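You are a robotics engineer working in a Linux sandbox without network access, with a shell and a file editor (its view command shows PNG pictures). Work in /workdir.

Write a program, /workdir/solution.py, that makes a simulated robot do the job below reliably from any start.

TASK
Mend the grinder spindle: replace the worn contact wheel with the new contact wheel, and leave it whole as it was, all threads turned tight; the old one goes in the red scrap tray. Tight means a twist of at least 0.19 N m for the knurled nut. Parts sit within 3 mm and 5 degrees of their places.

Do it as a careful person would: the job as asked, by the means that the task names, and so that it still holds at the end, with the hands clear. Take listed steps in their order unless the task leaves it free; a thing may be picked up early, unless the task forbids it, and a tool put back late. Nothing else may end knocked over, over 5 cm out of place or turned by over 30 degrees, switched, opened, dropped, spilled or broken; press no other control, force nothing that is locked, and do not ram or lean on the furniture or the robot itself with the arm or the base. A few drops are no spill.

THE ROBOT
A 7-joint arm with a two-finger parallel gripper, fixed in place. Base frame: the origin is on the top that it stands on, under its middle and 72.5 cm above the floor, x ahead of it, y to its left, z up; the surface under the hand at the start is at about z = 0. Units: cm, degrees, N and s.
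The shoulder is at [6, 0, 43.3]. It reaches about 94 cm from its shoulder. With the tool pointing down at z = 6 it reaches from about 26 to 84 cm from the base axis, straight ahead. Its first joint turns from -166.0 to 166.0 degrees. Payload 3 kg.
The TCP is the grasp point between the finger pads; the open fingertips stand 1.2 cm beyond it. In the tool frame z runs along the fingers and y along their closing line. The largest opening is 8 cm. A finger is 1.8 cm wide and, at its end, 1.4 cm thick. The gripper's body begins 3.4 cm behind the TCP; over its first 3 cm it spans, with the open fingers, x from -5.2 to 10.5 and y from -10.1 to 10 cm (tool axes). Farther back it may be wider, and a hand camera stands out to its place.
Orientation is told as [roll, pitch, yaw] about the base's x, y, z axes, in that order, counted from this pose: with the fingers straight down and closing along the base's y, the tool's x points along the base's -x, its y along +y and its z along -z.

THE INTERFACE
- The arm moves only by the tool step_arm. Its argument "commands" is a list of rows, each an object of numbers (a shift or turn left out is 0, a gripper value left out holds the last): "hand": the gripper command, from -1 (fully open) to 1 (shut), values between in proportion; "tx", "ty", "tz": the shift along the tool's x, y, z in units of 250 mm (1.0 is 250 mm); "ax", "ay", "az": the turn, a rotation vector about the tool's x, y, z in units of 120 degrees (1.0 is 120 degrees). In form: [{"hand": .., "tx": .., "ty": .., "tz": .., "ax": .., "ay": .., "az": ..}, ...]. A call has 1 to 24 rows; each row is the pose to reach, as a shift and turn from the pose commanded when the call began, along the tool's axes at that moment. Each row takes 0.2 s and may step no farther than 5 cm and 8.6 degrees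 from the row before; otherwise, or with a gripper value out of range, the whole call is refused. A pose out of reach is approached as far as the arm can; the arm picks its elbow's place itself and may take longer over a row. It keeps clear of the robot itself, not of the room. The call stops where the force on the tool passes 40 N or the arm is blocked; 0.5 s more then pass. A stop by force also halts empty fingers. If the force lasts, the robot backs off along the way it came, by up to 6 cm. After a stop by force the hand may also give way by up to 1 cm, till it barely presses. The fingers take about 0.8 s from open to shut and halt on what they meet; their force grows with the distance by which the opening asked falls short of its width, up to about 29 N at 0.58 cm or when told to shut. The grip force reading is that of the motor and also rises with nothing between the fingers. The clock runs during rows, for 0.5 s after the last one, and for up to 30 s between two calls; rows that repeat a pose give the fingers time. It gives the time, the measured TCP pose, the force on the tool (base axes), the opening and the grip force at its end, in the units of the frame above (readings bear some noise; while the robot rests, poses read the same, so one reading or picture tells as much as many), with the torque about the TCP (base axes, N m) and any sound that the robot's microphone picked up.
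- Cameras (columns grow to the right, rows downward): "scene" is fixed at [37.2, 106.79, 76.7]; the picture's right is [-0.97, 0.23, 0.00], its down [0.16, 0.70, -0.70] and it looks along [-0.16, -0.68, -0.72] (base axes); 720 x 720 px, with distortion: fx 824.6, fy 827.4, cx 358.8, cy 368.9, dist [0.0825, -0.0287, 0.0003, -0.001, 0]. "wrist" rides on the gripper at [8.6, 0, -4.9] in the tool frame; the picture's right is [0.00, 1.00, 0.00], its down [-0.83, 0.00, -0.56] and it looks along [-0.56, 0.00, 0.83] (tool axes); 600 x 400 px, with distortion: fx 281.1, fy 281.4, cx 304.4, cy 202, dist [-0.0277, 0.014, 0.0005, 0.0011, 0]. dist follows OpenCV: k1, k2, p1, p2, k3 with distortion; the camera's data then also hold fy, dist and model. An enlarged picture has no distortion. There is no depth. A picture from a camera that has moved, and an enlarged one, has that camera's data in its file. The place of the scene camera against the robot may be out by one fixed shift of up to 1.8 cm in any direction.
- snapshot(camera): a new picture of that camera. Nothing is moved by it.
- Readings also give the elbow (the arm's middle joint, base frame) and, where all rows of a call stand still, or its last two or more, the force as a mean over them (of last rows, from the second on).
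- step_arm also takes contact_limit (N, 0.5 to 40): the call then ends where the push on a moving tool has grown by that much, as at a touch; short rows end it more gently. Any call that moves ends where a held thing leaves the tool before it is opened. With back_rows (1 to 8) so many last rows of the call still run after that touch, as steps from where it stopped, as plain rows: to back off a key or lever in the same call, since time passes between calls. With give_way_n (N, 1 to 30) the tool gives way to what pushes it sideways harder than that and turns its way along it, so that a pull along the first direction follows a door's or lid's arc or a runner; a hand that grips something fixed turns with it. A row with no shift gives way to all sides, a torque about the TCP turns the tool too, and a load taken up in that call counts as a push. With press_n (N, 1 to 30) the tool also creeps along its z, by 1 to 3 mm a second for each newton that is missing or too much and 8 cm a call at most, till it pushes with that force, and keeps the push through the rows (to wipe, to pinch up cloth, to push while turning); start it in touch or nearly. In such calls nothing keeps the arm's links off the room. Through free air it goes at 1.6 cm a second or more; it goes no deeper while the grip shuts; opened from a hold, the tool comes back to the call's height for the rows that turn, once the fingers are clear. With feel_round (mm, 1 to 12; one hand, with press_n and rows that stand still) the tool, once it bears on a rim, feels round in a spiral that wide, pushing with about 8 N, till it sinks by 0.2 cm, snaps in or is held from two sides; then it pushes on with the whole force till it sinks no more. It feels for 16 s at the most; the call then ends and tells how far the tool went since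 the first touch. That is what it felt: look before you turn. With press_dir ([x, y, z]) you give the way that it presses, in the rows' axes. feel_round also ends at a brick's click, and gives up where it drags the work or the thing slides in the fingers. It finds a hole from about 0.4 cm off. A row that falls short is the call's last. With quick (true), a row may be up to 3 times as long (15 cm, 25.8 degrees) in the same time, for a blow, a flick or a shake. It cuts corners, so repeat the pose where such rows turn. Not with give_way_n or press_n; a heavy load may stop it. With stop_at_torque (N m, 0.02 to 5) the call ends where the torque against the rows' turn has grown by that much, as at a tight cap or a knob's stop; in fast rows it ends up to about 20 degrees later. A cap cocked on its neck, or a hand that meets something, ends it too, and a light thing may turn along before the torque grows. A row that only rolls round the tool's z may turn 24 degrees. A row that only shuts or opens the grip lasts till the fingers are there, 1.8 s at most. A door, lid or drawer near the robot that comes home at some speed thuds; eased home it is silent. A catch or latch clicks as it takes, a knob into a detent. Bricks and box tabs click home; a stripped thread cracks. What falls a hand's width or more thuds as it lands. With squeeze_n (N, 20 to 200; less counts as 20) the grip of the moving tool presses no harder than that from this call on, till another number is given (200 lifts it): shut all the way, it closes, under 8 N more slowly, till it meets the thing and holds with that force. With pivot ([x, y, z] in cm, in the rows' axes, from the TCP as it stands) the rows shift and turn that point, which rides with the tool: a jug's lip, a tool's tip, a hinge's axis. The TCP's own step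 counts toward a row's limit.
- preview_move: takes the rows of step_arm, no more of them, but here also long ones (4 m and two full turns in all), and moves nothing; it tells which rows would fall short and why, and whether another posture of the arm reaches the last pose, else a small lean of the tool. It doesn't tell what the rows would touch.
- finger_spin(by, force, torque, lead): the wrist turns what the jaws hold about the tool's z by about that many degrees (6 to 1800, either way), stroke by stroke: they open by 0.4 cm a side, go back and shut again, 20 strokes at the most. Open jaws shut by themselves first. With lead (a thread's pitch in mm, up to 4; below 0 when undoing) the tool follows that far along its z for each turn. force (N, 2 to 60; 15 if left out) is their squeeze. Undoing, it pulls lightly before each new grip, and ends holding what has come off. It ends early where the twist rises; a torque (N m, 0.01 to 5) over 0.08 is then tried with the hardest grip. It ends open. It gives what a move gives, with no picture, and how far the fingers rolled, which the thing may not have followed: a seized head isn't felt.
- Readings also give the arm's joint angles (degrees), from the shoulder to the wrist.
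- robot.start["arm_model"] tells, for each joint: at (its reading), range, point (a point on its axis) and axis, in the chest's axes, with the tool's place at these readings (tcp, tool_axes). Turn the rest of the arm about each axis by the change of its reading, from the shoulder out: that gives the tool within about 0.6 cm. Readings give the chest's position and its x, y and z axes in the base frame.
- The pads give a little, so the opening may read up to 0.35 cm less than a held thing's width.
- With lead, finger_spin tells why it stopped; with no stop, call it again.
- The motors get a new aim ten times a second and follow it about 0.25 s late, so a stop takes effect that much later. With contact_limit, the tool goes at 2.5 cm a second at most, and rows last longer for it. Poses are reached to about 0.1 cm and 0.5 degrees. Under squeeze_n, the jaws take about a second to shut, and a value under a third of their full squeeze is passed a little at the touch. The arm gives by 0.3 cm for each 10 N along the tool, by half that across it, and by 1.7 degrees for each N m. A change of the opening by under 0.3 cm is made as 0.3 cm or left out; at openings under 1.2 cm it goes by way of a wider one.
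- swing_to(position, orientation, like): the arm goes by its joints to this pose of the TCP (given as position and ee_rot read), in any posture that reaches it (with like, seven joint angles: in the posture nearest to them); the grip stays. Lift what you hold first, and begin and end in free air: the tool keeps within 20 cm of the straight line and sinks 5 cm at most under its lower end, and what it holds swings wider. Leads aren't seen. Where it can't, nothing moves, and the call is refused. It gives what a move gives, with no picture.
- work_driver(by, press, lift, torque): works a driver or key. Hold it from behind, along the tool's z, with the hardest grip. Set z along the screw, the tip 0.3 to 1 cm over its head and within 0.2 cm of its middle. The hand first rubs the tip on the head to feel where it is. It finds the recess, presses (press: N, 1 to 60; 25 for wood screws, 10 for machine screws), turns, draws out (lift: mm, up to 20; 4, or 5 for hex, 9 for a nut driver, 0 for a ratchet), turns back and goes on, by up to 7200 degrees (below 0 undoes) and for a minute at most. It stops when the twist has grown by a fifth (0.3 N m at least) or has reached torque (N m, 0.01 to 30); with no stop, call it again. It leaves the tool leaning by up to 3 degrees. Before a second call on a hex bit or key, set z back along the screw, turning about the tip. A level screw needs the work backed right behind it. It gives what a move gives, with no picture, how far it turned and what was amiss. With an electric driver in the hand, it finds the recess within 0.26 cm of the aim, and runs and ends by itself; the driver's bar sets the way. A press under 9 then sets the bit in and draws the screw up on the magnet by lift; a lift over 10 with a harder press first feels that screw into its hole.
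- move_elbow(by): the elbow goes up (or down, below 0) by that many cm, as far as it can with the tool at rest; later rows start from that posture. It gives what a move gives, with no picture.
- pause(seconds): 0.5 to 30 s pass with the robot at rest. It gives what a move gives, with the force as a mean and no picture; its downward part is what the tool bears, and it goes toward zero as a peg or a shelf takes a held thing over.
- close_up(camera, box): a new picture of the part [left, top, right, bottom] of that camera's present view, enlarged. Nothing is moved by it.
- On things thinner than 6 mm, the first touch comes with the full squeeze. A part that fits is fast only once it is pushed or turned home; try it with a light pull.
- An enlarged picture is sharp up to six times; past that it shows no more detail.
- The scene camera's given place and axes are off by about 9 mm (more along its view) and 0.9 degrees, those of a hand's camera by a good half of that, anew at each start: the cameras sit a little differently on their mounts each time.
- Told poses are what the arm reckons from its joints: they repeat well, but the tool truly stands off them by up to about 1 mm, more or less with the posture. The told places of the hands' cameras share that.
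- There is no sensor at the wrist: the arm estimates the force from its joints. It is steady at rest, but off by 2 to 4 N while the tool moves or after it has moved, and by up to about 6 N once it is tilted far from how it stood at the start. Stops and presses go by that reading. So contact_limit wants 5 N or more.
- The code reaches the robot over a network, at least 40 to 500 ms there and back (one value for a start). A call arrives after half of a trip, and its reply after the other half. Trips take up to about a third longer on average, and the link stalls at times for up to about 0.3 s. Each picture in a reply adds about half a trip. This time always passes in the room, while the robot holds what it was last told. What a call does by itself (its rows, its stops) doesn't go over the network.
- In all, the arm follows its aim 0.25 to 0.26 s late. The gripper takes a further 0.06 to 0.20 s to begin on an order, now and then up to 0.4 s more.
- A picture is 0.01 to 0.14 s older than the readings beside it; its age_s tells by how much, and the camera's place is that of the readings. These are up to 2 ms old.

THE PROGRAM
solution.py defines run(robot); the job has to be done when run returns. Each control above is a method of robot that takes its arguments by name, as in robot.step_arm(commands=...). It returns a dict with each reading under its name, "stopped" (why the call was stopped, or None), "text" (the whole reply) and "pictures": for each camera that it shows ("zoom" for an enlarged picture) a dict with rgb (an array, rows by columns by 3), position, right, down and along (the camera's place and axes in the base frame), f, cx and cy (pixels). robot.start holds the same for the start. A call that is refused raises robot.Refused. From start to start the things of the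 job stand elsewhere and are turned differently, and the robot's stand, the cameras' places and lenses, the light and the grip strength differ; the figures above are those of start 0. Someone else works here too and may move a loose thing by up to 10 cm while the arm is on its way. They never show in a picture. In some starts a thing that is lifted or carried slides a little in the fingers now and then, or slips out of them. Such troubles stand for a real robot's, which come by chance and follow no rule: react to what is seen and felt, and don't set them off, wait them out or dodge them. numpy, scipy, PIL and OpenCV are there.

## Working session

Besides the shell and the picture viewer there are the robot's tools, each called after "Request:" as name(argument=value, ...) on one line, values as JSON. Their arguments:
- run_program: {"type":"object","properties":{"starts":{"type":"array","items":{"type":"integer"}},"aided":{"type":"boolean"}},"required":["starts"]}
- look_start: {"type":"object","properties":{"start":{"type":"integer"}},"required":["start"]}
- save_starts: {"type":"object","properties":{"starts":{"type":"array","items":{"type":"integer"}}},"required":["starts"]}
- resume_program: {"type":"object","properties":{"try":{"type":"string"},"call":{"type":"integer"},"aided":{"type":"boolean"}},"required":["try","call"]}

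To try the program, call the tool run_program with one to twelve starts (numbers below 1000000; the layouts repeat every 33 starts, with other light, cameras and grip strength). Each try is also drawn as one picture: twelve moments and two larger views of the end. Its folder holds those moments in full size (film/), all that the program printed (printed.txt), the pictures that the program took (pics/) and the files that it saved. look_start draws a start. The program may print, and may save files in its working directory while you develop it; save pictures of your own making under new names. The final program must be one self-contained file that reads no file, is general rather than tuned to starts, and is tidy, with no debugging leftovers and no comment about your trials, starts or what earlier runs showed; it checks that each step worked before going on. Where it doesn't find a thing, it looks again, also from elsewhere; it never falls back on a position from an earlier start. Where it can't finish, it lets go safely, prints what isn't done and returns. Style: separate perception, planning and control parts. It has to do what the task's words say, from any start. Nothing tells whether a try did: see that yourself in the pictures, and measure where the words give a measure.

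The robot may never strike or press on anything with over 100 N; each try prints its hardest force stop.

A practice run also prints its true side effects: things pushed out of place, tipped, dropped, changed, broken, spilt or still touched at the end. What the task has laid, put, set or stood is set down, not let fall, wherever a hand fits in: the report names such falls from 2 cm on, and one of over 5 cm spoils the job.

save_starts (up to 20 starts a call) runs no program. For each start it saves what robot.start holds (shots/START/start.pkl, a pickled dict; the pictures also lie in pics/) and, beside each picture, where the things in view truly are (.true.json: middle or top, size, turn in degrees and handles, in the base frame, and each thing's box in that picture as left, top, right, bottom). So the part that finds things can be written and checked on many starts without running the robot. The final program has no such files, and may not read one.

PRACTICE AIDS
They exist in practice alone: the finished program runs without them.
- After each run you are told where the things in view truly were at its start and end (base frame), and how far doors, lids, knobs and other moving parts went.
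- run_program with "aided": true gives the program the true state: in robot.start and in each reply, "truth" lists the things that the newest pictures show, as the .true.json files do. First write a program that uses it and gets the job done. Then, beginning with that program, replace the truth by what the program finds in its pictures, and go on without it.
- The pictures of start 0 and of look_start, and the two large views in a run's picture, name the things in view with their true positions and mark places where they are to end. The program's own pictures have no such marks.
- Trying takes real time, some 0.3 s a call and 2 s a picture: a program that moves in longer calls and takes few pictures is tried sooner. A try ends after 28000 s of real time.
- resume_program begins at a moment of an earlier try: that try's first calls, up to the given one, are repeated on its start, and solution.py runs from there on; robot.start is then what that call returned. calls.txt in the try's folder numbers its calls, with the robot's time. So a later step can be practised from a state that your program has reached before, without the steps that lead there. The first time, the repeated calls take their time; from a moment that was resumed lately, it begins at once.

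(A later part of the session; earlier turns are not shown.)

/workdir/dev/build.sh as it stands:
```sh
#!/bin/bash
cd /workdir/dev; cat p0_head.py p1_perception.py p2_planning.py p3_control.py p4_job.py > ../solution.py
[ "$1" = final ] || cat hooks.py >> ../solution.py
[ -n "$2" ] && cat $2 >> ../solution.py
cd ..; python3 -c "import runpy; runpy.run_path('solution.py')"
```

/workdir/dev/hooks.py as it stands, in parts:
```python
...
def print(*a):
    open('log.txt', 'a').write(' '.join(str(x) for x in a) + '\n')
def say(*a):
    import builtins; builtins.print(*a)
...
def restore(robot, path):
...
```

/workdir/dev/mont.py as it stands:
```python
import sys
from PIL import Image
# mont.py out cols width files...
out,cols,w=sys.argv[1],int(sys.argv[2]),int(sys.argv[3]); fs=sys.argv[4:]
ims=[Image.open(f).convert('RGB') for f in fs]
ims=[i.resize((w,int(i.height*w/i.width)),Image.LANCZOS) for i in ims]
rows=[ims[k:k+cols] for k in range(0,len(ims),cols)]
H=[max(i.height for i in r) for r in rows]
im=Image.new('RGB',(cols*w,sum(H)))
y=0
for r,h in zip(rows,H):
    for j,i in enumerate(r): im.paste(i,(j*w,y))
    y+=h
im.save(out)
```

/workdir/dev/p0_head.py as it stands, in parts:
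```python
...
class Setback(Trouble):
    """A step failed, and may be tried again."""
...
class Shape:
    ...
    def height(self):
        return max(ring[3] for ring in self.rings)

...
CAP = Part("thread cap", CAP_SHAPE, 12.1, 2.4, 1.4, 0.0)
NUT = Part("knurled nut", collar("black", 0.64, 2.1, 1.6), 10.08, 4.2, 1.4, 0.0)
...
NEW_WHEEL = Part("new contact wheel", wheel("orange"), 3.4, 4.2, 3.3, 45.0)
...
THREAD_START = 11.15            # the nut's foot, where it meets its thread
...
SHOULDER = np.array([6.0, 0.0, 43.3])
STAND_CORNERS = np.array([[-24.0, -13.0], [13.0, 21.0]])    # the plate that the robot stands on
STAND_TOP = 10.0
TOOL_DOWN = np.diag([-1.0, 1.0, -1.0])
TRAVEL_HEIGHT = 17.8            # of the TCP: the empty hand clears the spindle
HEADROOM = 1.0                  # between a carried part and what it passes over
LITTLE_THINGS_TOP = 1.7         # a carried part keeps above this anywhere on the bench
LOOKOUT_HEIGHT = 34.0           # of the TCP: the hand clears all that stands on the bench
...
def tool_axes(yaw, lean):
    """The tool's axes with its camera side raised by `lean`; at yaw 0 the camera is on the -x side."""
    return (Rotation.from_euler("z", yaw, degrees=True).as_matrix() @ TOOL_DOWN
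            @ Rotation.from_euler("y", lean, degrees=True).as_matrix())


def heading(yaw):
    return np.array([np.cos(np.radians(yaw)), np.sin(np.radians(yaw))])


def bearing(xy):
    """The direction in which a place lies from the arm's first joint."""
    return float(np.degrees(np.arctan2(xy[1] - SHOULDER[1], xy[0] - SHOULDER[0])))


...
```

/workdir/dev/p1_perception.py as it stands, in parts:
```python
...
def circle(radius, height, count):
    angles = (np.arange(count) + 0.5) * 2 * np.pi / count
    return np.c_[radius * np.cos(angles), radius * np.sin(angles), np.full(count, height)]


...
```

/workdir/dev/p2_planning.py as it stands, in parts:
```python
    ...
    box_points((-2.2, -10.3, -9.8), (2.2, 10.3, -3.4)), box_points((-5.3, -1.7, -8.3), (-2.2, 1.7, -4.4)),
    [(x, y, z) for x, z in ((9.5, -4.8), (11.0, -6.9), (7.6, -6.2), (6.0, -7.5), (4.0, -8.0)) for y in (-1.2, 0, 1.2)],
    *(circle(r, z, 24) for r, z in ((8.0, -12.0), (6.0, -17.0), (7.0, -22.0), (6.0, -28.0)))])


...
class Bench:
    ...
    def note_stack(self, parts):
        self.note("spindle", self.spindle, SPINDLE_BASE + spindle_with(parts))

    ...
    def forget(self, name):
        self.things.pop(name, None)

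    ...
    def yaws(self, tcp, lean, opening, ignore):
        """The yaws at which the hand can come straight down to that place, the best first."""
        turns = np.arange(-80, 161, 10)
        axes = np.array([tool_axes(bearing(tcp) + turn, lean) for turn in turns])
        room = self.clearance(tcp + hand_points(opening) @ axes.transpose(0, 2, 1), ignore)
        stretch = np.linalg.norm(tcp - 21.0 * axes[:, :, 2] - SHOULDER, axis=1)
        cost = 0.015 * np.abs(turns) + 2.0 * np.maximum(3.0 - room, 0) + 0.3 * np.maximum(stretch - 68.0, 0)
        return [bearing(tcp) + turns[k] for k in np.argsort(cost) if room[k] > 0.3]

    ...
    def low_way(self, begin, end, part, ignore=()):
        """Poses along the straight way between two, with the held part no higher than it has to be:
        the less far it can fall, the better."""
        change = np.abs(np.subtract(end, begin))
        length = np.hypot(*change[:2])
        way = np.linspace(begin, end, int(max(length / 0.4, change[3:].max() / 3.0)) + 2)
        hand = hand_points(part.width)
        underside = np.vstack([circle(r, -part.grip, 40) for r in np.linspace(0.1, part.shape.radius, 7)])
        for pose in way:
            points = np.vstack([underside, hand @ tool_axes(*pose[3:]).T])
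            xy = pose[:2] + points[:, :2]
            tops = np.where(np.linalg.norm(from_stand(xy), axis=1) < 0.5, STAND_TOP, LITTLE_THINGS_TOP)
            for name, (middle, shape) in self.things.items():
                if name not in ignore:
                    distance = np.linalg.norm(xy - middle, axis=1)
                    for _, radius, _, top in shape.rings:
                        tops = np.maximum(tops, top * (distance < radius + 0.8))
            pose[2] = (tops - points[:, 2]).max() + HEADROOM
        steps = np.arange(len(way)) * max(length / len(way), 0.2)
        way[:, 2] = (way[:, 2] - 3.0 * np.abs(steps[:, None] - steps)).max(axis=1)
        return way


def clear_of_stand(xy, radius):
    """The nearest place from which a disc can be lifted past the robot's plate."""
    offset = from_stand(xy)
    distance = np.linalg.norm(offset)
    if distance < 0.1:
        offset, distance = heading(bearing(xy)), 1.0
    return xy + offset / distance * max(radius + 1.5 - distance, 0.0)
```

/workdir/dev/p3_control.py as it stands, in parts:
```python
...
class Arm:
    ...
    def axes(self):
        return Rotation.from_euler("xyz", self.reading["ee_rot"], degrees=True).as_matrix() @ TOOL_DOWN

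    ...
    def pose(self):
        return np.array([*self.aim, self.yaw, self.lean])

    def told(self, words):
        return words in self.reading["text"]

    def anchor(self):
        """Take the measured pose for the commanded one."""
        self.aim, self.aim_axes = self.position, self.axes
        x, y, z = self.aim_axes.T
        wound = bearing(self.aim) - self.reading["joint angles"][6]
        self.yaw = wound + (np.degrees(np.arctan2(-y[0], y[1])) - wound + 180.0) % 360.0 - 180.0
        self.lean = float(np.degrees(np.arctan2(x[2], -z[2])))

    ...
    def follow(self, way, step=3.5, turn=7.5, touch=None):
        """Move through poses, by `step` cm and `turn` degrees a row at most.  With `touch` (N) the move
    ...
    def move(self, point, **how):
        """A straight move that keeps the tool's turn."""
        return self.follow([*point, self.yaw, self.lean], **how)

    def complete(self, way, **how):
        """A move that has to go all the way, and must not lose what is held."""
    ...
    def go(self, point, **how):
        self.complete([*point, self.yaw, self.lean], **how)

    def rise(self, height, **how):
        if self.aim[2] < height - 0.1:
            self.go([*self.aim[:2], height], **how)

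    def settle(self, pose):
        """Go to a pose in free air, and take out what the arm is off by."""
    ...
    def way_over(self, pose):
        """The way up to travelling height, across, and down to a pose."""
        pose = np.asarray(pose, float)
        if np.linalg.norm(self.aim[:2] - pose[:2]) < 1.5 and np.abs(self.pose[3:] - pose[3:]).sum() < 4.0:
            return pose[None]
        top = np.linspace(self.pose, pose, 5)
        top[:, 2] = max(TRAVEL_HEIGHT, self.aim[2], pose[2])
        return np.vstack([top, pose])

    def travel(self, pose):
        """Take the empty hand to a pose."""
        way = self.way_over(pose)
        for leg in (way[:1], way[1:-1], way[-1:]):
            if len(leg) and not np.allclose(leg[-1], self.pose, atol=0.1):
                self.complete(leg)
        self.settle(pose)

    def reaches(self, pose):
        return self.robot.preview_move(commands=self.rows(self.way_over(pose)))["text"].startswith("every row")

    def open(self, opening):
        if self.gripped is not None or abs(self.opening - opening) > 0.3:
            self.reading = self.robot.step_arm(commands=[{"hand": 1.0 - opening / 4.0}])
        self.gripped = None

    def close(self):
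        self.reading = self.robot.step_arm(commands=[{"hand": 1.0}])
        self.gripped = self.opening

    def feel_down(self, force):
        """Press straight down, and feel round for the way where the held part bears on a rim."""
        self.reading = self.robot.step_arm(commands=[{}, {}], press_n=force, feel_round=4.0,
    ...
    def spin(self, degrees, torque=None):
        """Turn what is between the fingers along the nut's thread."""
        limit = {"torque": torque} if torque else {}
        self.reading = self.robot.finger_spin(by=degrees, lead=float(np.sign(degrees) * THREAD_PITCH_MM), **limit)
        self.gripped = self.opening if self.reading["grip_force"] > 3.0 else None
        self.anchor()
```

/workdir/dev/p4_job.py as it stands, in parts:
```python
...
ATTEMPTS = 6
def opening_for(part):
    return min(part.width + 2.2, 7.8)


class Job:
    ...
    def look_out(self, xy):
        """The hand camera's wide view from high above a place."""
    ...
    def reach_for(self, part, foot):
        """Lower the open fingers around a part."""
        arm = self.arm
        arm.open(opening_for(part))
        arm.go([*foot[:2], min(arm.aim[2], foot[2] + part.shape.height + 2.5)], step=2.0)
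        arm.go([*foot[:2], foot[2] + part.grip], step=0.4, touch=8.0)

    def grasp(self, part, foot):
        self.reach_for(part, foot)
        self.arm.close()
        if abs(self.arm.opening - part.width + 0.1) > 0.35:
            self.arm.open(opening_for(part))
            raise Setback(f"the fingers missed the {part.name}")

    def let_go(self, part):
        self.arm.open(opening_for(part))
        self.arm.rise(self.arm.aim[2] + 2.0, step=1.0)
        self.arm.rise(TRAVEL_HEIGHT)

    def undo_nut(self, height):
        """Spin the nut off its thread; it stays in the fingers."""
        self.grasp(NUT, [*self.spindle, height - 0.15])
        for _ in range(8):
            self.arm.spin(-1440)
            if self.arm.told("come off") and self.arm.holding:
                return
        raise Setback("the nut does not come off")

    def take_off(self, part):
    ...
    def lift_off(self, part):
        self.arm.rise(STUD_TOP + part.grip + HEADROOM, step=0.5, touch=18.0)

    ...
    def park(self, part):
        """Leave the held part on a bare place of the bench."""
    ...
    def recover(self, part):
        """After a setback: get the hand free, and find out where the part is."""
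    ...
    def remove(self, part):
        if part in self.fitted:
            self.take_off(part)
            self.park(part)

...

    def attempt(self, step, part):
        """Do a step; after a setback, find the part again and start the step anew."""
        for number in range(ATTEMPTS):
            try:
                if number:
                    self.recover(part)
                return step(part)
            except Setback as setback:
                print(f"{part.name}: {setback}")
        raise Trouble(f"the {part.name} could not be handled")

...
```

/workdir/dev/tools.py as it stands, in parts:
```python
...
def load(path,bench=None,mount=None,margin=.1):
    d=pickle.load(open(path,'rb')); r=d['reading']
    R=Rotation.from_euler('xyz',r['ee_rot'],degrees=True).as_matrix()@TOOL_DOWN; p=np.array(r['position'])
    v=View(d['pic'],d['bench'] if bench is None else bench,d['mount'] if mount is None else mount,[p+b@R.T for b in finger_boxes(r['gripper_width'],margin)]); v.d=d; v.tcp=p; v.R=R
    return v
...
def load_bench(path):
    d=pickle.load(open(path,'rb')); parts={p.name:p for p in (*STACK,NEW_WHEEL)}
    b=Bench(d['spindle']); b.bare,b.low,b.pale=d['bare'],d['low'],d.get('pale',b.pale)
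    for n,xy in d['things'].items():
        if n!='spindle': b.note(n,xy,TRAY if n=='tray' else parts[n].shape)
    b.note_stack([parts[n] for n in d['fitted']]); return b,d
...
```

```bash
cd /workdir; cat > dev/x_near.py <<'E'
def run(robot):
    job = restore(robot, '/workdir/runs/030_start18/state_remove_cap.st')
    arm = job.arm
    def show(tag): say(tag, arm.position, arm.reading['ee_rot'], arm.reading['joint angles'], [l[40:150] for l in arm.reading['text'].split('\n') if 'reach' in l])
    show('start')
    b = bearing(job.spindle); out = heading(b)
    arm.move([*job.spindle + 4 * out, 17.8]); show('out4')
    arm.move([*job.spindle + 10 * out, 17.8]); show('out10')
    arm.move([*job.spindle + 20 * out, 17.8]); show('out20')
    arm.reading = robot.move_elbow(by=15); arm.anchor(); show('elbow+15')
    arm.follow([*job.spindle + 4 * out, 17.8, b, 0]); show('out4')
    arm.move([*job.spindle + 0 * out, 15.6]); show('15.6')
    arm.move([*job.spindle + 0 * out, 13.5]); show('13.5')
    arm.move([*job.spindle + 0 * out, 15.6]); show('15.6')
    arm.move([*job.spindle + 4 * out, 17.8]); show('out4')
    for turn in (130, -60, 0):
        arm.follow([*job.spindle + 4 * out, 17.8, b + turn, 0]); show(turn)
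    arm.move([*job.spindle + 0 * out, 15.6]); show('15.6')
    job.grasp(CAP, [*job.spindle, CAP.seat]); job.fitted.remove(CAP); job.lift_off(CAP); show('cap off'); job.park(CAP); show('parked')
    arm.travel([*job.spindle + 4 * out, 17.8, b, 0]); show('out4')
    arm.move([*job.spindle + 0 * out, 15.6]); show('15.6')
    job.grasp(NUT, [*job.spindle, NUT.seat - 0.15]); show('nut')
    for k in range(6):
        arm.spin(-1440); show('spin'); say(arm.reading['stopped'])
        if arm.holding: break
    job.fitted.remove(NUT); job.lift_off(NUT); show('nut off'); job.park(NUT); show('parked')
    arm.travel([*job.spindle + 4 * out, 17.8, b, 0]); show('out4')
    arm.move([*job.spindle + 0 * out, 15.6]); show('15.6')
    arm.move([*job.spindle + 0 * out, 10.1]); show('10.1')
E
dev/build.sh dev x_near.py
```

```text
(no output)
```

Request:
resume_program(try="030_start18", call=23, aided=true)

```text
start 18: the program crashed; ended at 276 s after 56 calls; force stops 0; side effects: spindle nut is still touched; picture: runs/033_start18/film.png
truly, at the start (base frame, cm): new contact wheel middle [28.2, -8.6, 2.0], turned 92.0 degrees; clamp flange middle [21.2, -25.0, 8.0], turned 90.0 degrees; spacer sleeve middle [21.2, -25.0, 9.3], turned 90.0 degrees; knurled nut middle [21.2, -25.0, 10.9], turned 90.0 degrees; thread cap middle [21.2, -25.0, 13.1], turned 90.0 degrees; worn contact wheel middle [21.2, -25.0, 5.4], turned 90.0 degrees; red scrap tray top [18.2, -55.0, 0.4], turned 90.0 degrees
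truly, at the end (base frame, cm): new contact wheel middle [28.2, -8.6, 2.0], turned 92.0 degrees; clamp flange middle [21.2, -25.0, 8.0], turned 90.0 degrees; spacer sleeve middle [21.2, -25.0, 9.3], turned 90.0 degrees; knurled nut middle [21.2, -25.1, 14.9], turned 139.0 degrees; thread cap middle [37.2, -23.0, 1.0], turned 112.0 degrees; worn contact wheel middle [21.2, -25.0, 5.4], turned 90.0 degrees; red scrap tray top [18.2, -55.0, 0.4], turned 90.0 degrees; leaflet middle [-5.9, -39.5, 13.3], turned 91.0 degrees; red scrap tray middle [18.2, -55.0, 1.5], turned 90.0 degrees
1.69 -42.02  17.81] [-0.2, 0.0, -58.1] [-48.9, 18.8, -8.7, 138.4, 6.7, 23.1, -5.2] ['rm can: row 1']
out4 [ 23.32 -28.41  17.8 ] [0.0, 0.2, -58.6] [-46.1, 1.6, -12.0, 167.4, 1.9, 11.2, -1.4] []
15.6 [ 21.18 -25.03  15.65] [0.0, 0.2, -58.6] [-47.7, 3.9, -7.9, 173.1, 10.2, 3.3, -7.2] []
13.5 [ 21.19 -25.    13.51] [0.1, 0.3, -58.5] [-56.6, 10.4, 3.1, 171.3, 18.0, -1.6, -13.1] []
15.6 [ 21.16 -24.96  15.62] [0.0, 0.2, -58.6] [-45.2, 3.9, -9.8, 173.1, 12.2, 3.3, -8.6] []
out4 [ 23.27 -28.43  17.84] [0.0, 0.3, -58.5] [-42.2, 1.5, -15.9, 167.4, 2.3, 11.4, -1.8] []
130 [ 23.29 -28.41  17.85] [0.1, 0.0, 71.3] [-46.9, 1.5, -11.4, 167.5, 1.1, 11.1, -130.7] []
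-60 [ 23.29 -28.46  17.8 ] [0.0, 0.1, -118.4] [-35.3, 1.8, -22.4, 167.4, 4.1, 11.1, 56.8] []
0 [ 23.29 -28.41  17.86] [0.1, 0.3, -58.4] [-38.1, 1.5, -19.8, 167.4, 3.3, 11.5, -2.6] []
15.6 [ 21.17 -24.99  15.65] [0.1, 0.3, -58.5] [-40.6, 4.0, -13.1, 172.9, 16.7, 3.7, -11.8] []
cap off [ 21.2  -25.02  15.46] [0.1, 0.3, -58.5] [-45.3, 4.5, -8.8, 172.7, 15.3, 3.2, -10.9] []
parked [ 37.25 -22.99  17.79] [0.1, 0.1, -36.3] [-22.6, 7.7, -12.3, 157.7, 6.7, 14.9, -4.9] []
out4 [ 23.33 -28.42  17.76] [0.2, 0.0, -58.7] [-32.5, 1.9, -24.8, 167.4, 5.4, 10.9, -3.9] []
15.6 [ 21.22 -24.93  15.59] [0.2, 0.0, -58.6] [-36.9, 4.4, -14.8, 172.6, 23.1, 3.3, -16.1] []
nut [ 21.24 -25.    11.29] [0.2, 0.0, -58.7] [-63.4, 17.9, 14.6, 167.7, 39.8, -6.7, -30.4] []
spin [ 21.25 -24.91  11.73] [0.0, 0.5, -166.6] [-78.2, 18.1, 2.1, 161.9, -77.6, 0.1, -192.1] []
None
spin [ 21.23 -24.91  12.1 ] [-0.1, 0.0, -165.5] [-85.8, 17.3, 9.5, 162.4, -77.1, 2.8, -194.2] []
None
spin [ 21.22 -24.98  12.87] [-0.2, 0.2, -175.3] [-86.2, 14.8, 10.6, 164.6, -68.5, 2.7, -192.2] []
it has come off its thread and is still held
nut off [ 21.23 -25.    15.36] [-0.1, 0.2, -175.3] [-108.5, 7.9, 35.8, 169.7, -48.6, 5.9, -209.3] []
Traceback (most recent call last):
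  File "solution.py", line 1268, in run
    job.fitted.remove(NUT); job.lift_off(NUT); show('nut off'); job.park(NUT); show('parked')
                                                                ~~~~~~~~^^^^^
  File "solution.py", line 991, in park
    raise Trouble(f"there is no room on the bench for the {part.name}")
<run_path>.Trouble: there is no room on the bench for the knurled nut
```

```bash
cd /workdir; cut -c1-230 runs/033_start18/printed.txt | head -48
```

```text
start [ 21.4  -24.79  18.5 ] [0.1, 0.1, -58.1] [-1.7, -9.4, -68.7, 172.6, -38.6, 13.9, 25.8] []
out4 [ 23.35 -28.38  17.8 ] [-0.1, 0.0, -58.0] [6.7, 3.7, -60.7, 167.2, 16.0, 11.5, -11.6] []
out10 [ 26.43 -33.49  17.79] [-0.1, 0.1, -58.1] [-4.8, 13.0, -46.8, 155.5, 31.3, 18.1, -22.9] []
out20 [ 31.69 -42.02  17.78] [-0.2, 0.1, -58.1] [-14.2, 25.4, -40.1, 136.5, 35.4, 28.3, -25.4] []
elbow+15 [ 31.69 -42.02  17.81] [-0.2, 0.0, -58.1] [-48.9, 18.8, -8.7, 138.4, 6.7, 23.1, -5.2] ['rm can: row 1']
out4 [ 23.32 -28.41  17.8 ] [0.0, 0.2, -58.6] [-46.1, 1.6, -12.0, 167.4, 1.9, 11.2, -1.4] []
15.6 [ 21.18 -25.03  15.65] [0.0, 0.2, -58.6] [-47.7, 3.9, -7.9, 173.1, 10.2, 3.3, -7.2] []
13.5 [ 21.19 -25.    13.51] [0.1, 0.3, -58.5] [-56.6, 10.4, 3.1, 171.3, 18.0, -1.6, -13.1] []
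15.6 [ 21.16 -24.96  15.62] [0.0, 0.2, -58.6] [-45.2, 3.9, -9.8, 173.1, 12.2, 3.3, -8.6] []
out4 [ 23.27 -28.43  17.84] [0.0, 0.3, -58.5] [-42.2, 1.5, -15.9, 167.4, 2.3, 11.4, -1.8] []
130 [ 23.29 -28.41  17.85] [0.1, 0.0, 71.3] [-46.9, 1.5, -11.4, 167.5, 1.1, 11.1, -130.7] []
-60 [ 23.29 -28.46  17.8 ] [0.0, 0.1, -118.4] [-35.3, 1.8, -22.4, 167.4, 4.1, 11.1, 56.8] []
0 [ 23.29 -28.41  17.86] [0.1, 0.3, -58.4] [-38.1, 1.5, -19.8, 167.4, 3.3, 11.5, -2.6] []
15.6 [ 21.17 -24.99  15.65] [0.1, 0.3, -58.5] [-40.6, 4.0, -13.1, 172.9, 16.7, 3.7, -11.8] []
cap off [ 21.2  -25.02  15.46] [0.1, 0.3, -58.5] [-45.3, 4.5, -8.8, 172.7, 15.3, 3.2, -10.9] []
parked [ 37.25 -22.99  17.79] [0.1, 0.1, -36.3] [-22.6, 7.7, -12.3, 157.7, 6.7, 14.9, -4.9] []
out4 [ 23.33 -28.42  17.76] [0.2, 0.0, -58.7] [-32.5, 1.9, -24.8, 167.4, 5.4, 10.9, -3.9] []
15.6 [ 21.22 -24.93  15.59] [0.2, 0.0, -58.6] [-36.9, 4.4, -14.8, 172.6, 23.1, 3.3, -16.1] []
nut [ 21.24 -25.    11.29] [0.2, 0.0, -58.7] [-63.4, 17.9, 14.6, 167.7, 39.8, -6.7, -30.4] []
spin [ 21.25 -24.91  11.73] [0.0, 0.5, -166.6] [-78.2, 18.1, 2.1, 161.9, -77.6, 0.1, -192.1] []
None
spin [ 21.23 -24.91  12.1 ] [-0.1, 0.0, -165.5] [-85.8, 17.3, 9.5, 162.4, -77.1, 2.8, -194.2] []
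None
spin [ 21.22 -24.98  12.87] [-0.2, 0.2, -175.3] [-86.2, 14.8, 10.6, 164.6, -68.5, 2.7, -192.2] []
it has come off its thread and is still held
nut off [ 21.23 -25.    15.36] [-0.1, 0.2, -175.3] [-108.5, 7.9, 35.8, 169.7, -48.6, 5.9, -209.3] []
Traceback (most recent call last):
  File "solution.py", line 1268, in run
    job.fitted.remove(NUT); job.lift_off(NUT); show('nut off'); job.park(NUT); show('parked')
                                                                ~~~~~~~~^^^^^
  File "solution.py", line 991, in park
    raise Trouble(f"there is no room on the bench for the {part.name}")
<run_path>.Trouble: there is no room on the bench for the knurled nut
```

```bash
cd /workdir; cat > /tmp/t27.py <<'E'
exec(open('dev/tools.py').read())
b,d=load_bench('runs/030_start27/state_install_new.st')
v=load('runs/030_start27/v027.pkl'); print(v.d['yaw'], v.d['reading']['joint angles'], v.d['reading']['ee_rot'])
xy=np.array([11.19,-28.02])
print(bearing(xy), bearing(b.spindle)); print(b.yaws(np.array([*xy,3.3]),45,6.4,[NEW_WHEEL.name]))
b.forget(NEW_WHEEL.name)
ys=b.yaws(np.array([*b.spindle,6.7]),45,6.4,[NEW_WHEEL.name,'spindle']); print(ys)
b.note_stack([])
w=b.low_way([*xy,3.3,v.d['yaw'],45],[*b.spindle,0,ys[0],45],NEW_WHEEL)
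print(w)
E
python3 /tmp/t27.py; ls runs/030_start27/film
```

```text
-49.521459576088716 [-25.8, 29.2, -39.5, 146.6, 5.1, 53.7, -24.1] [-0.6, 44.8, -49.5]
-79.50632631629298 -83.38718962862215
[np.float64(-49.506326316292984), np.float64(-129.50632631629298), np.float64(-39.506326316292984), np.float64(20.493673683707016), np.float64(-9.506326316292984), np.float64(0.4936736837070157), np.float64(10.493673683707016), np.float64(-59.506326316292984), np.float64(-119.50632631629298), np.float64(-29.506326316292984), np.float64(-19.506326316292984), np.float64(-139.50632631629298), np.float64(-69.50632631629298), np.float64(30.493673683707016), np.float64(50.493673683707016), np.float64(-109.50632631629298), np.float64(40.493673683707016), np.float64(-79.50632631629298), np.float64(-149.50632631629298), np.float64(-89.50632631629298), np.float64(60.493673683707016), np.float64(-99.50632631629298)]
[np.float64(-83.38718962862215), np.float64(-93.38718962862215), np.float64(-73.38718962862215), np.float64(-103.38718962862215), np.float64(-63.38718962862215), np.float64(-53.38718962862215), np.float64(-43.38718962862215), np.float64(-33.38718962862215), np.float64(-23.387189628622153), np.float64(-13.387189628622153), np.float64(-3.387189628622153), np.float64(-113.38718962862215), np.float64(6.612810371377847), np.float64(16.612810371377847), np.float64(26.612810371377847), np.float64(36.61281037137785), np.float64(46.61281037137785), np.float64(56.61281037137785), np.float64(66.61281037137785), np.float64(76.61281037137785), np.float64(-123.38718962862215)]
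[[ 11.19  -28.02    6.    -49.521  45.   ]
 [ 11.191 -28.415   6.    -50.309  45.   ]
 [ 11.191 -28.81    6.    -51.097  45.   ]
 [ 11.192 -29.205   6.    -51.884  45.   ]
 [ 11.193 -29.6     6.    -52.672  45.   ]
 [ 11.193 -29.995   6.    -53.459  45.   ]
 [ 11.194 -30.39    6.421 -54.247  45.   ]
 [ 11.195 -30.785   7.58  -55.034  45.   ]
 [ 11.195 -31.181   7.7   -55.822  45.   ]
 [ 11.196 -31.576   8.858 -56.61   45.   ]
 [ 11.196 -31.971   8.858 -57.397  45.   ]
 [ 11.197 -32.366   8.858 -58.185  45.   ]
 [ 11.198 -32.761   7.7   -58.972  45.   ]
 [ 11.198 -33.156   6.542 -59.76   45.   ]
 [ 11.199 -33.551   7.368 -60.548  45.   ]
 [ 11.2   -33.946   8.526 -61.335  45.   ]
 [ 11.2   -34.341   8.526 -62.123  45.   ]
 [ 11.201 -34.736   9.092 -62.91   45.   ]
 [ 11.202 -35.131  10.25  -63.698  45.   ]
 [ 11.202 -35.526  11.409 -64.485  45.   ]
 [ 11.203 -35.921  12.567 -65.273  45.   ]
 [ 11.204 -36.316  13.725 -66.061  45.   ]
 [ 11.204 -36.711  14.883 -66.848  45.   ]
 [ 11.205 -37.106  16.042 -67.636  45.   ]
 [ 11.206 -37.502  17.2   -68.423  45.   ]
 [ 11.206 -37.897  17.2   -69.211  45.   ]
 [ 11.207 -38.292  17.2   -69.998  45.   ]
 [ 11.207 -38.687  17.2   -70.786  45.   ]
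 [ 11.208 -39.082  17.2   -71.574  45.   ]
 [ 11.209 -39.477  17.2   -72.361  45.   ]
 [ 11.209 -39.872  17.2   -73.149  45.   ]
 [ 11.21  -40.267  17.2   -73.936  45.   ]
 [ 11.211 -40.662  17.2   -74.724  45.   ]
 [ 11.211 -41.057  17.2   -75.511  45.   ]
 [ 11.212 -41.452  17.2   -76.299  45.   ]
 [ 11.213 -41.847  17.2   -77.087  45.   ]
 [ 11.213 -42.242  17.2   -77.874  45.   ]
 [ 11.214 -42.637  17.2   -78.662  45.   ]
 [ 11.215 -43.032  17.2   -79.449  45.   ]
 [ 11.215 -43.428  17.2   -80.237  45.   ]
 [ 11.216 -43.823  17.2   -81.024  45.   ]
 [ 11.216 -44.218  17.2   -81.812  45.   ]
 [ 11.217 -44.613  17.2   -82.6    45.   ]
 [ 11.218 -45.008  17.2   -83.387  45.   ]]
00_0s.png
01_13s.png
02_33s.png
03_49s.png
04_125s.png
05_298s.png
06_333s.png
07_392s.png
08_458s.png
09_540s.png
10_727s.png
11_818s.png
```

```bash
cd /workdir; python3 dev/mont.py /tmp/a.png 3 640 runs/030_start27/film/07_392s.png runs/030_start27/film/08_458s.png runs/030_start27/film/09_540s.png runs/030_start8/film/08_*.png runs/030_start9/film/08_*.png runs/030_start10/film/08_*.png
```

```text
(no output)
```

View /tmp/a.png

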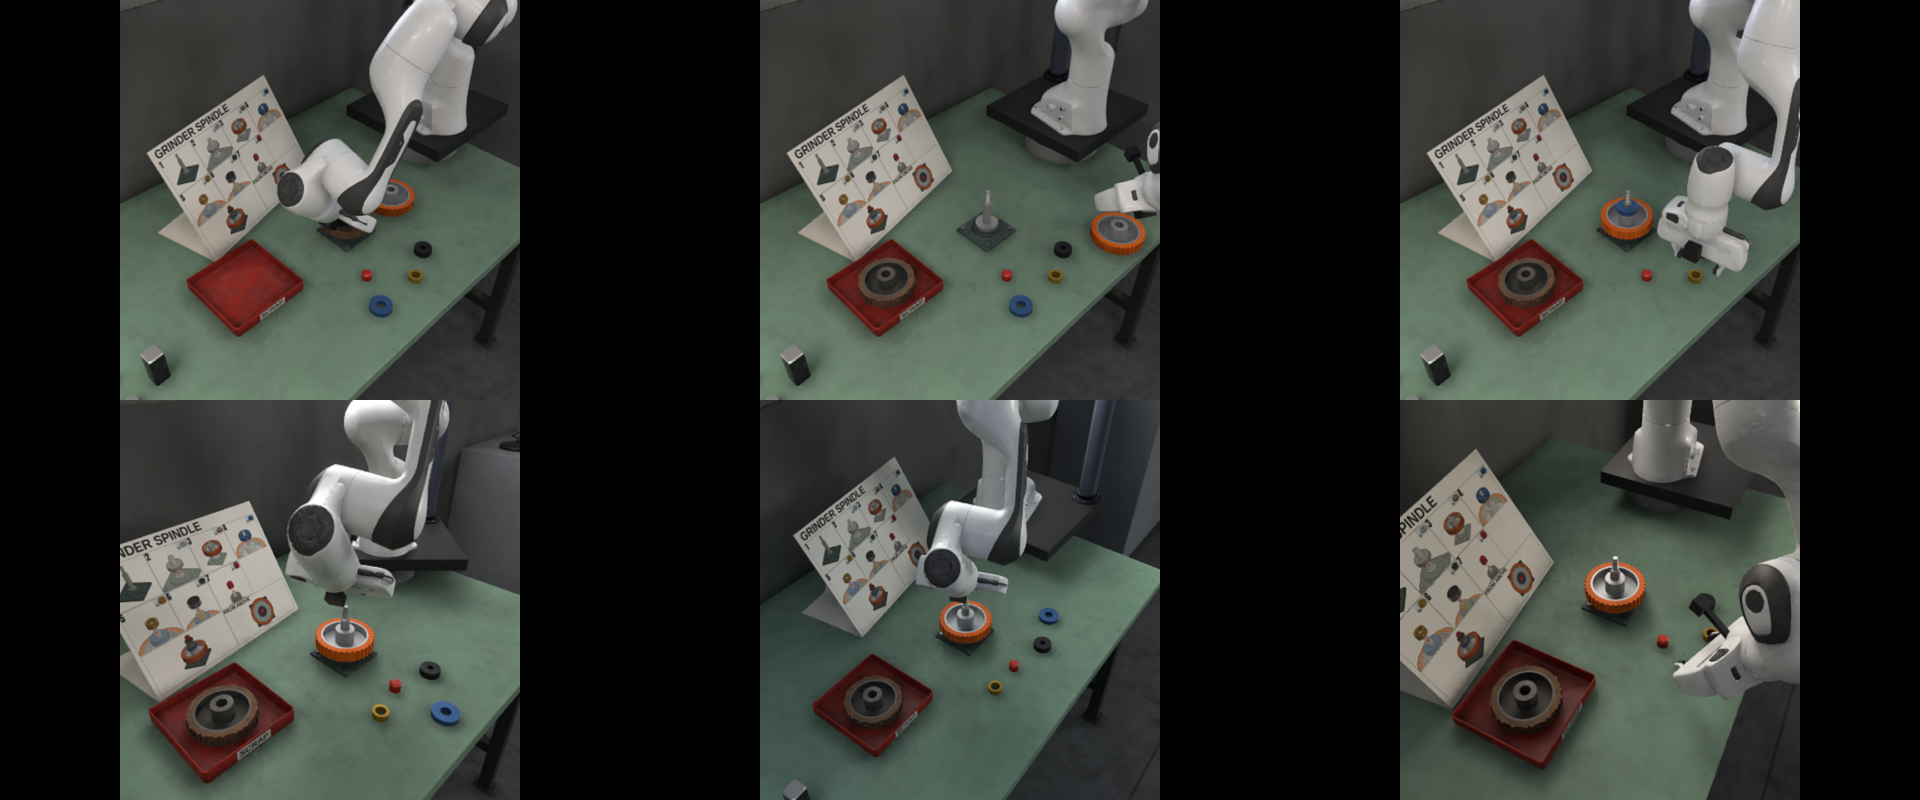

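```bash
cd /workdir; python3 - <<'E'
import re
def sub(path, old, new, count=1):
    s=open(path).read(); assert s.count(old)>=1, (path, old); open(path,'w').write(s.replace(old,new,count))
P2='dev/p2_planning.py'; P3='dev/p3_control.py'; P4='dev/p4_job.py'; P0='dev/p0_head.py'
sub(P2,'''    [(x, y, z) for x, z in ((9.5, -4.8), (11.0, -6.9), (7.6, -6.2), (6.0, -7.5), (4.0, -8.0)) for y in (-1.2, 0, 1.2)],
    *(circle(r, z, 24) for r, z in ((8.0, -12.0), (6.0, -17.0), (7.0, -22.0), (6.0, -28.0)))])
''','''    [(x, y, z) for x, z in ((9.5, -4.8), (11.0, -6.9), (7.6, -6.2), (6.0, -7.5), (4.0, -8.0)) for y in (-1.2, 0, 1.2)],
    *(circle(np.interp(back, (9, 12, 17, 22, 28), (4, 8, 6, 7, 6)), -back, 32) for back in np.r_[9:13, 14:29:2])])
''')
sub(P2,'''        steps = np.arange(len(way)) * max(length / len(way), 0.2)
        way[:, 2] = (way[:, 2] - 3.0 * np.abs(steps[:, None] - steps)).max(axis=1)
        return way
''','''        heights = np.minimum(np.maximum.accumulate(way[:, 2]), np.maximum.accumulate(way[::-1, 2])[::-1])
        steps = np.arange(len(way)) * max(length / len(way), 0.2)
        way[:, 2] = (heights - 3.0 * np.abs(steps[:, None] - steps)).max(axis=1)
        return way


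def unfolded(pose):
    """The pose, moved out from the robot where the elbow would have to fold too far.  Only poses
    above the spindle's top are moved: lower down the wrist is far enough from the shoulder."""
    wrist = pose[:3] - WRIST_LENGTH * tool_axes(*pose[3:])[:, 2] - SHOULDER
    least = WRIST_OFFSET + np.sqrt(max(WRIST_NEAREST ** 2 - wrist[2] ** 2, 0.0))
    lacking = min(least - np.hypot(*wrist[:2]), 3.0 * (pose[2] - 15.7))
    return pose + np.r_[heading(bearing(pose)) * max(lacking, 0.0), 0, 0, 0]
''')
sub(P0,'''STAND_CORNERS =''','''WRIST_LENGTH = 20.7             # from the TCP back along the tool
WRIST_OFFSET = 8.8              # and from there to the end of the forearm
WRIST_NEAREST = 24.0            # which should keep this far from the shoulder
STAND_CORNERS =''')
sub(P2,"stretch = np.linalg.norm(tcp - 21.0 * axes[:, :, 2] - SHOULDER, axis=1)","stretch = np.linalg.norm(tcp - WRIST_LENGTH * axes[:, :, 2] - SHOULDER, axis=1)")
E
grep -n "rise(\|\.go(\|\.move(\|travel(\|settle(" dev/p4_job.py | cut -c1-150
```

```text
27:        self.arm.rise(LOOKOUT_HEIGHT)
56:            self.arm.travel([*xy, height, yaw + turn, lean])
147:        self.arm.travel([*self.spindle, TRAVEL_HEIGHT, self.spindle_yaw(part), part.lean])
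153:        self.arm.rise(way[0, 2], step=1.0)
155:        self.arm.settle(way[-1])
161:        arm.go([*foot[:2], min(arm.aim[2], foot[2] + part.shape.height + 2.5)], step=2.0)
162:        arm.go([*foot[:2], foot[2] + part.grip], step=0.4, touch=8.0)
173:        self.arm.rise(self.arm.aim[2] + 2.0, step=1.0)
174:        self.arm.rise(TRAVEL_HEIGHT)
198:        self.arm.rise(STUD_TOP + part.grip + HEADROOM, step=0.5, touch=18.0)
206:            self.arm.travel([*xy, part.grip + part.shape.radius + 3.0, yaw, part.lean])
217:        self.arm.settle([*xy, self.arm.aim[2], yaw, part.lean])
222:            self.arm.rise(part.grip + 1.0, step=0.5)
223:            self.arm.go([*clear, self.arm.aim[2]], step=1.0)
231:        arm.go([*arm.aim[:2], min(arm.aim[2], level + sag + (3.5 if floor else 1.0))], step=2.0)
232:        arm.move([*arm.aim[:2], max(level - 0.15, floor + 1.3)], step=0.25, touch=6.0)
286:        arm.settle([*over, STUD_TOP + 0.6 - offset[2], arm.yaw, arm.lean])
288:        arm.move([*over, rest + 0.6 - offset[2]], step=0.35, touch=9.0)
290:            arm.move([*over, rest - 0.25 - offset[2]], step=0.15, touch=7.0)
304:            if arm.told("snap") or not arm.move(arm.aim - [0, 0, 0.3], step=0.1, touch=22.0):
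388:        self.arm.rise(25.0)
394:            arm.move([*arm.aim[:2], 1.3], step=0.4, touch=6.0)
396:        arm.move([*arm.aim[:2], max(arm.aim[2], 25.0)], step=1.5)
```

```bash
cd /workdir; cat > dev/sub.py <<'E'
def sub(path, old, new, count=1):
    s=open(path).read(); assert s.count(old)>=1, (path, old); open(path,'w').write(s.replace(old,new,count))
P0='dev/p0_head.py'; P1='dev/p1_perception.py'; P2='dev/p2_planning.py'; P3='dev/p3_control.py'; P4='dev/p4_job.py'
E
python3 - <<'E'
exec(open('dev/sub.py').read())
sub(P0,'''TRAVEL_HEIGHT = 17.8            # of the TCP: the empty hand clears the spindle
''','''TRAVEL_HEIGHT = 17.8            # of the TCP: the empty hand clears the spindle
SKIM_HEIGHT = 15.6              # of the TCP: its fingertips only just do
''')
sub(P2,'''3.0 * (pose[2] - 15.7))''','''3.0 * (pose[2] - SKIM_HEIGHT))''')
sub(P3,'''        top = np.linspace(self.pose, pose, 5)
        top[:, 2] = max(TRAVEL_HEIGHT, self.aim[2], pose[2])
        return np.vstack([top, pose])

    def travel(self, pose):
        """Take the empty hand to a pose."""
        way = self.way_over(pose)
        for leg in (way[:1], way[1:-1], way[-1:]):
            if len(leg) and not np.allclose(leg[-1], self.pose, atol=0.1):
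                self.complete(leg)
        self.settle(pose)

    def reaches(self, pose):
        return self.robot.preview_move(commands=self.rows(self.way_over(pose)))["text"].startswith("every row")
''','''        top = np.linspace(self.pose, pose, 5)
        top[:, 2] = max(TRAVEL_HEIGHT, self.aim[2], pose[2])
        return [np.array([unfolded(p) for p in leg]) for leg in (upright_leg(self.pose, top[0]), top[1:],
                                                                 upright_leg(top[-1], pose))]

    def travel(self, pose):
        """Take the empty hand to a pose."""
        legs = self.way_over(pose)
        for leg in legs:
            if not np.allclose(leg[-1], self.pose, atol=0.1):
                self.complete(leg)
        self.settle(legs[-1][-1])

    def get_clear(self, height):
        """Take the empty hand up to that height."""
        if self.aim[2] < height - 0.1:
            self.complete([unfolded(p) for p in upright_leg(self.pose, np.r_[self.aim[:2], height, self.pose[3:]])])

    def reaches(self, pose):
        rows = self.rows(np.vstack(self.way_over(pose)))
        return self.robot.preview_move(commands=rows)["text"].startswith("every row")

    def raise_elbow(self):
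        self.reading = self.robot.move_elbow(by=20.0)
        self.anchor()
''')
sub(P3,'''        """The way up to travelling height, across, and down to a pose."""
        pose = np.asarray(pose, float)
        if np.linalg.norm(self.aim[:2] - pose[:2]) < 1.5 and np.abs(self.pose[3:] - pose[3:]).sum() < 4.0:
            return pose[None]
''','''        """The legs of the way up to travelling height, across, and down to a pose."""
        pose = np.asarray(pose, float)
        if np.linalg.norm(self.aim[:2] - pose[:2]) < 1.5 and np.abs(self.pose[3:] - pose[3:]).sum() < 4.0:
            return [unfolded(pose)[None]]
''')
sub(P2,'''def clear_of_stand(''','''def upright_leg(begin, end):
    """The poses of a way straight up or down, with those at which `unfolded` bends it."""
    low, high = sorted((begin[2], end[2]))
    bends = sorted((z for z in (SKIM_HEIGHT, TRAVEL_HEIGHT, 28.0) if low + 0.1 < z < high - 0.1), reverse=end[2] < begin[2])
    return np.array([[*end[:2], z, *end[3:]] for z in (*bends, end[2])])


def clear_of_stand(''')
sub(P4,'''        self.arm.rise(LOOKOUT_HEIGHT)
        begin''','''        self.arm.get_clear(LOOKOUT_HEIGHT)
        begin''')
sub(P4,'''        arm.go([*foot[:2], min(arm.aim[2], foot[2] + part.shape.height + 2.5)], step=2.0)
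''','''        heights = np.minimum(min(arm.aim[2], SKIM_HEIGHT), (SKIM_HEIGHT, foot[2] + part.shape.height + 2.0))
        arm.complete([[*foot[:2], z, arm.yaw, arm.lean] for z in heights], step=2.0)
''')
sub(P4,'''        self.arm.rise(self.arm.aim[2] + 2.0, step=1.0)
        self.arm.rise(TRAVEL_HEIGHT)
''','''        self.arm.rise(min(self.arm.aim[2] + 2.0, SKIM_HEIGHT), step=1.0)
        self.arm.get_clear(TRAVEL_HEIGHT)
''')
sub(P4,'''        self.grasp(NUT, [*self.spindle, height - 0.15])
        for _ in range(8):
            self.arm.spin(-1440)
            if self.arm.told("come off") and self.arm.holding:
                return
        raise Setback("the nut does not come off")
''','''        arm = self.arm
        self.grasp(NUT, [*self.spindle, height - 0.15])
        for _ in range(6):
            arm.spin(-1440)
            if arm.holding and (arm.told("come off") or self.nut_lifts()):
                arm.close()
                arm.rise(arm.aim[2] + 0.5, step=0.25, touch=18.0)
                arm.complete([*arm.aim, min(arm.yaw, bearing(arm.aim) + 150.0), 0.0])
                return
            arm.open(opening_for(NUT))
            arm.settle([*self.spindle, min(arm.aim[2], THREAD_START + NUT.grip), arm.yaw, 0.0])
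        raise Setback("it does not come off")

    def nut_lifts(self):
        """Try the held nut with a light pull."""
        self.arm.close()
        return self.arm.move(self.arm.aim + [0, 0, 0.8], step=0.15, touch=10.0) and self.arm.holding
''')
sub(P4,'''        self.arm.rise(25.0)
''','''        self.arm.get_clear(25.0)
''')
sub(P4,'''    def attempt(self, step, part):
        """Do a step; after a setback, find the part again and start the step anew."""
        for number in range(ATTEMPTS):
            try:
                if number:
                    self.recover(part)
''','''    def straighten(self):
        """Where much turning has left the elbow aside, bring it up again, with the arm stretched out."""
        if abs(self.arm.reading["joint angles"][2]) > 45.0:
            self.look_out(SHOULDER[:2] + 60.0 * heading(bearing(self.arm.aim)))
            self.arm.raise_elbow()

    def attempt(self, step, part):
        """Do a step; after a setback, find the part again and start the step anew."""
        for number in range(ATTEMPTS):
            try:
                if number:
                    self.recover(part)
                self.straighten()
''')
E
dev/build.sh; sed -n '/def way_over/,/def raise_elbow/p' dev/p3_control.py
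```

```text
    def way_over(self, pose):
        """The legs of the way up to travelling height, across, and down to a pose."""
        pose = np.asarray(pose, float)
        if np.linalg.norm(self.aim[:2] - pose[:2]) < 1.5 and np.abs(self.pose[3:] - pose[3:]).sum() < 4.0:
            return [unfolded(pose)[None]]
        top = np.linspace(self.pose, pose, 5)
        top[:, 2] = max(TRAVEL_HEIGHT, self.aim[2], pose[2])
        return [np.array([unfolded(p) for p in leg]) for leg in (upright_leg(self.pose, top[0]), top[1:],
                                                                 upright_leg(top[-1], pose))]

    def travel(self, pose):
        """Take the empty hand to a pose."""
        legs = self.way_over(pose)
        for leg in legs:
            if not np.allclose(leg[-1], self.pose, atol=0.1):
                self.complete(leg)
        self.settle(legs[-1][-1])

    def get_clear(self, height):
        """Take the empty hand up to that height."""
        if self.aim[2] < height - 0.1:
            self.complete([unfolded(p) for p in upright_leg(self.pose, np.r_[self.aim[:2], height, self.pose[3:]])])

    def reaches(self, pose):
        rows = self.rows(np.vstack(self.way_over(pose)))
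        return self.robot.preview_move(commands=rows)["text"].startswith("every row")

    def raise_elbow(self):
```

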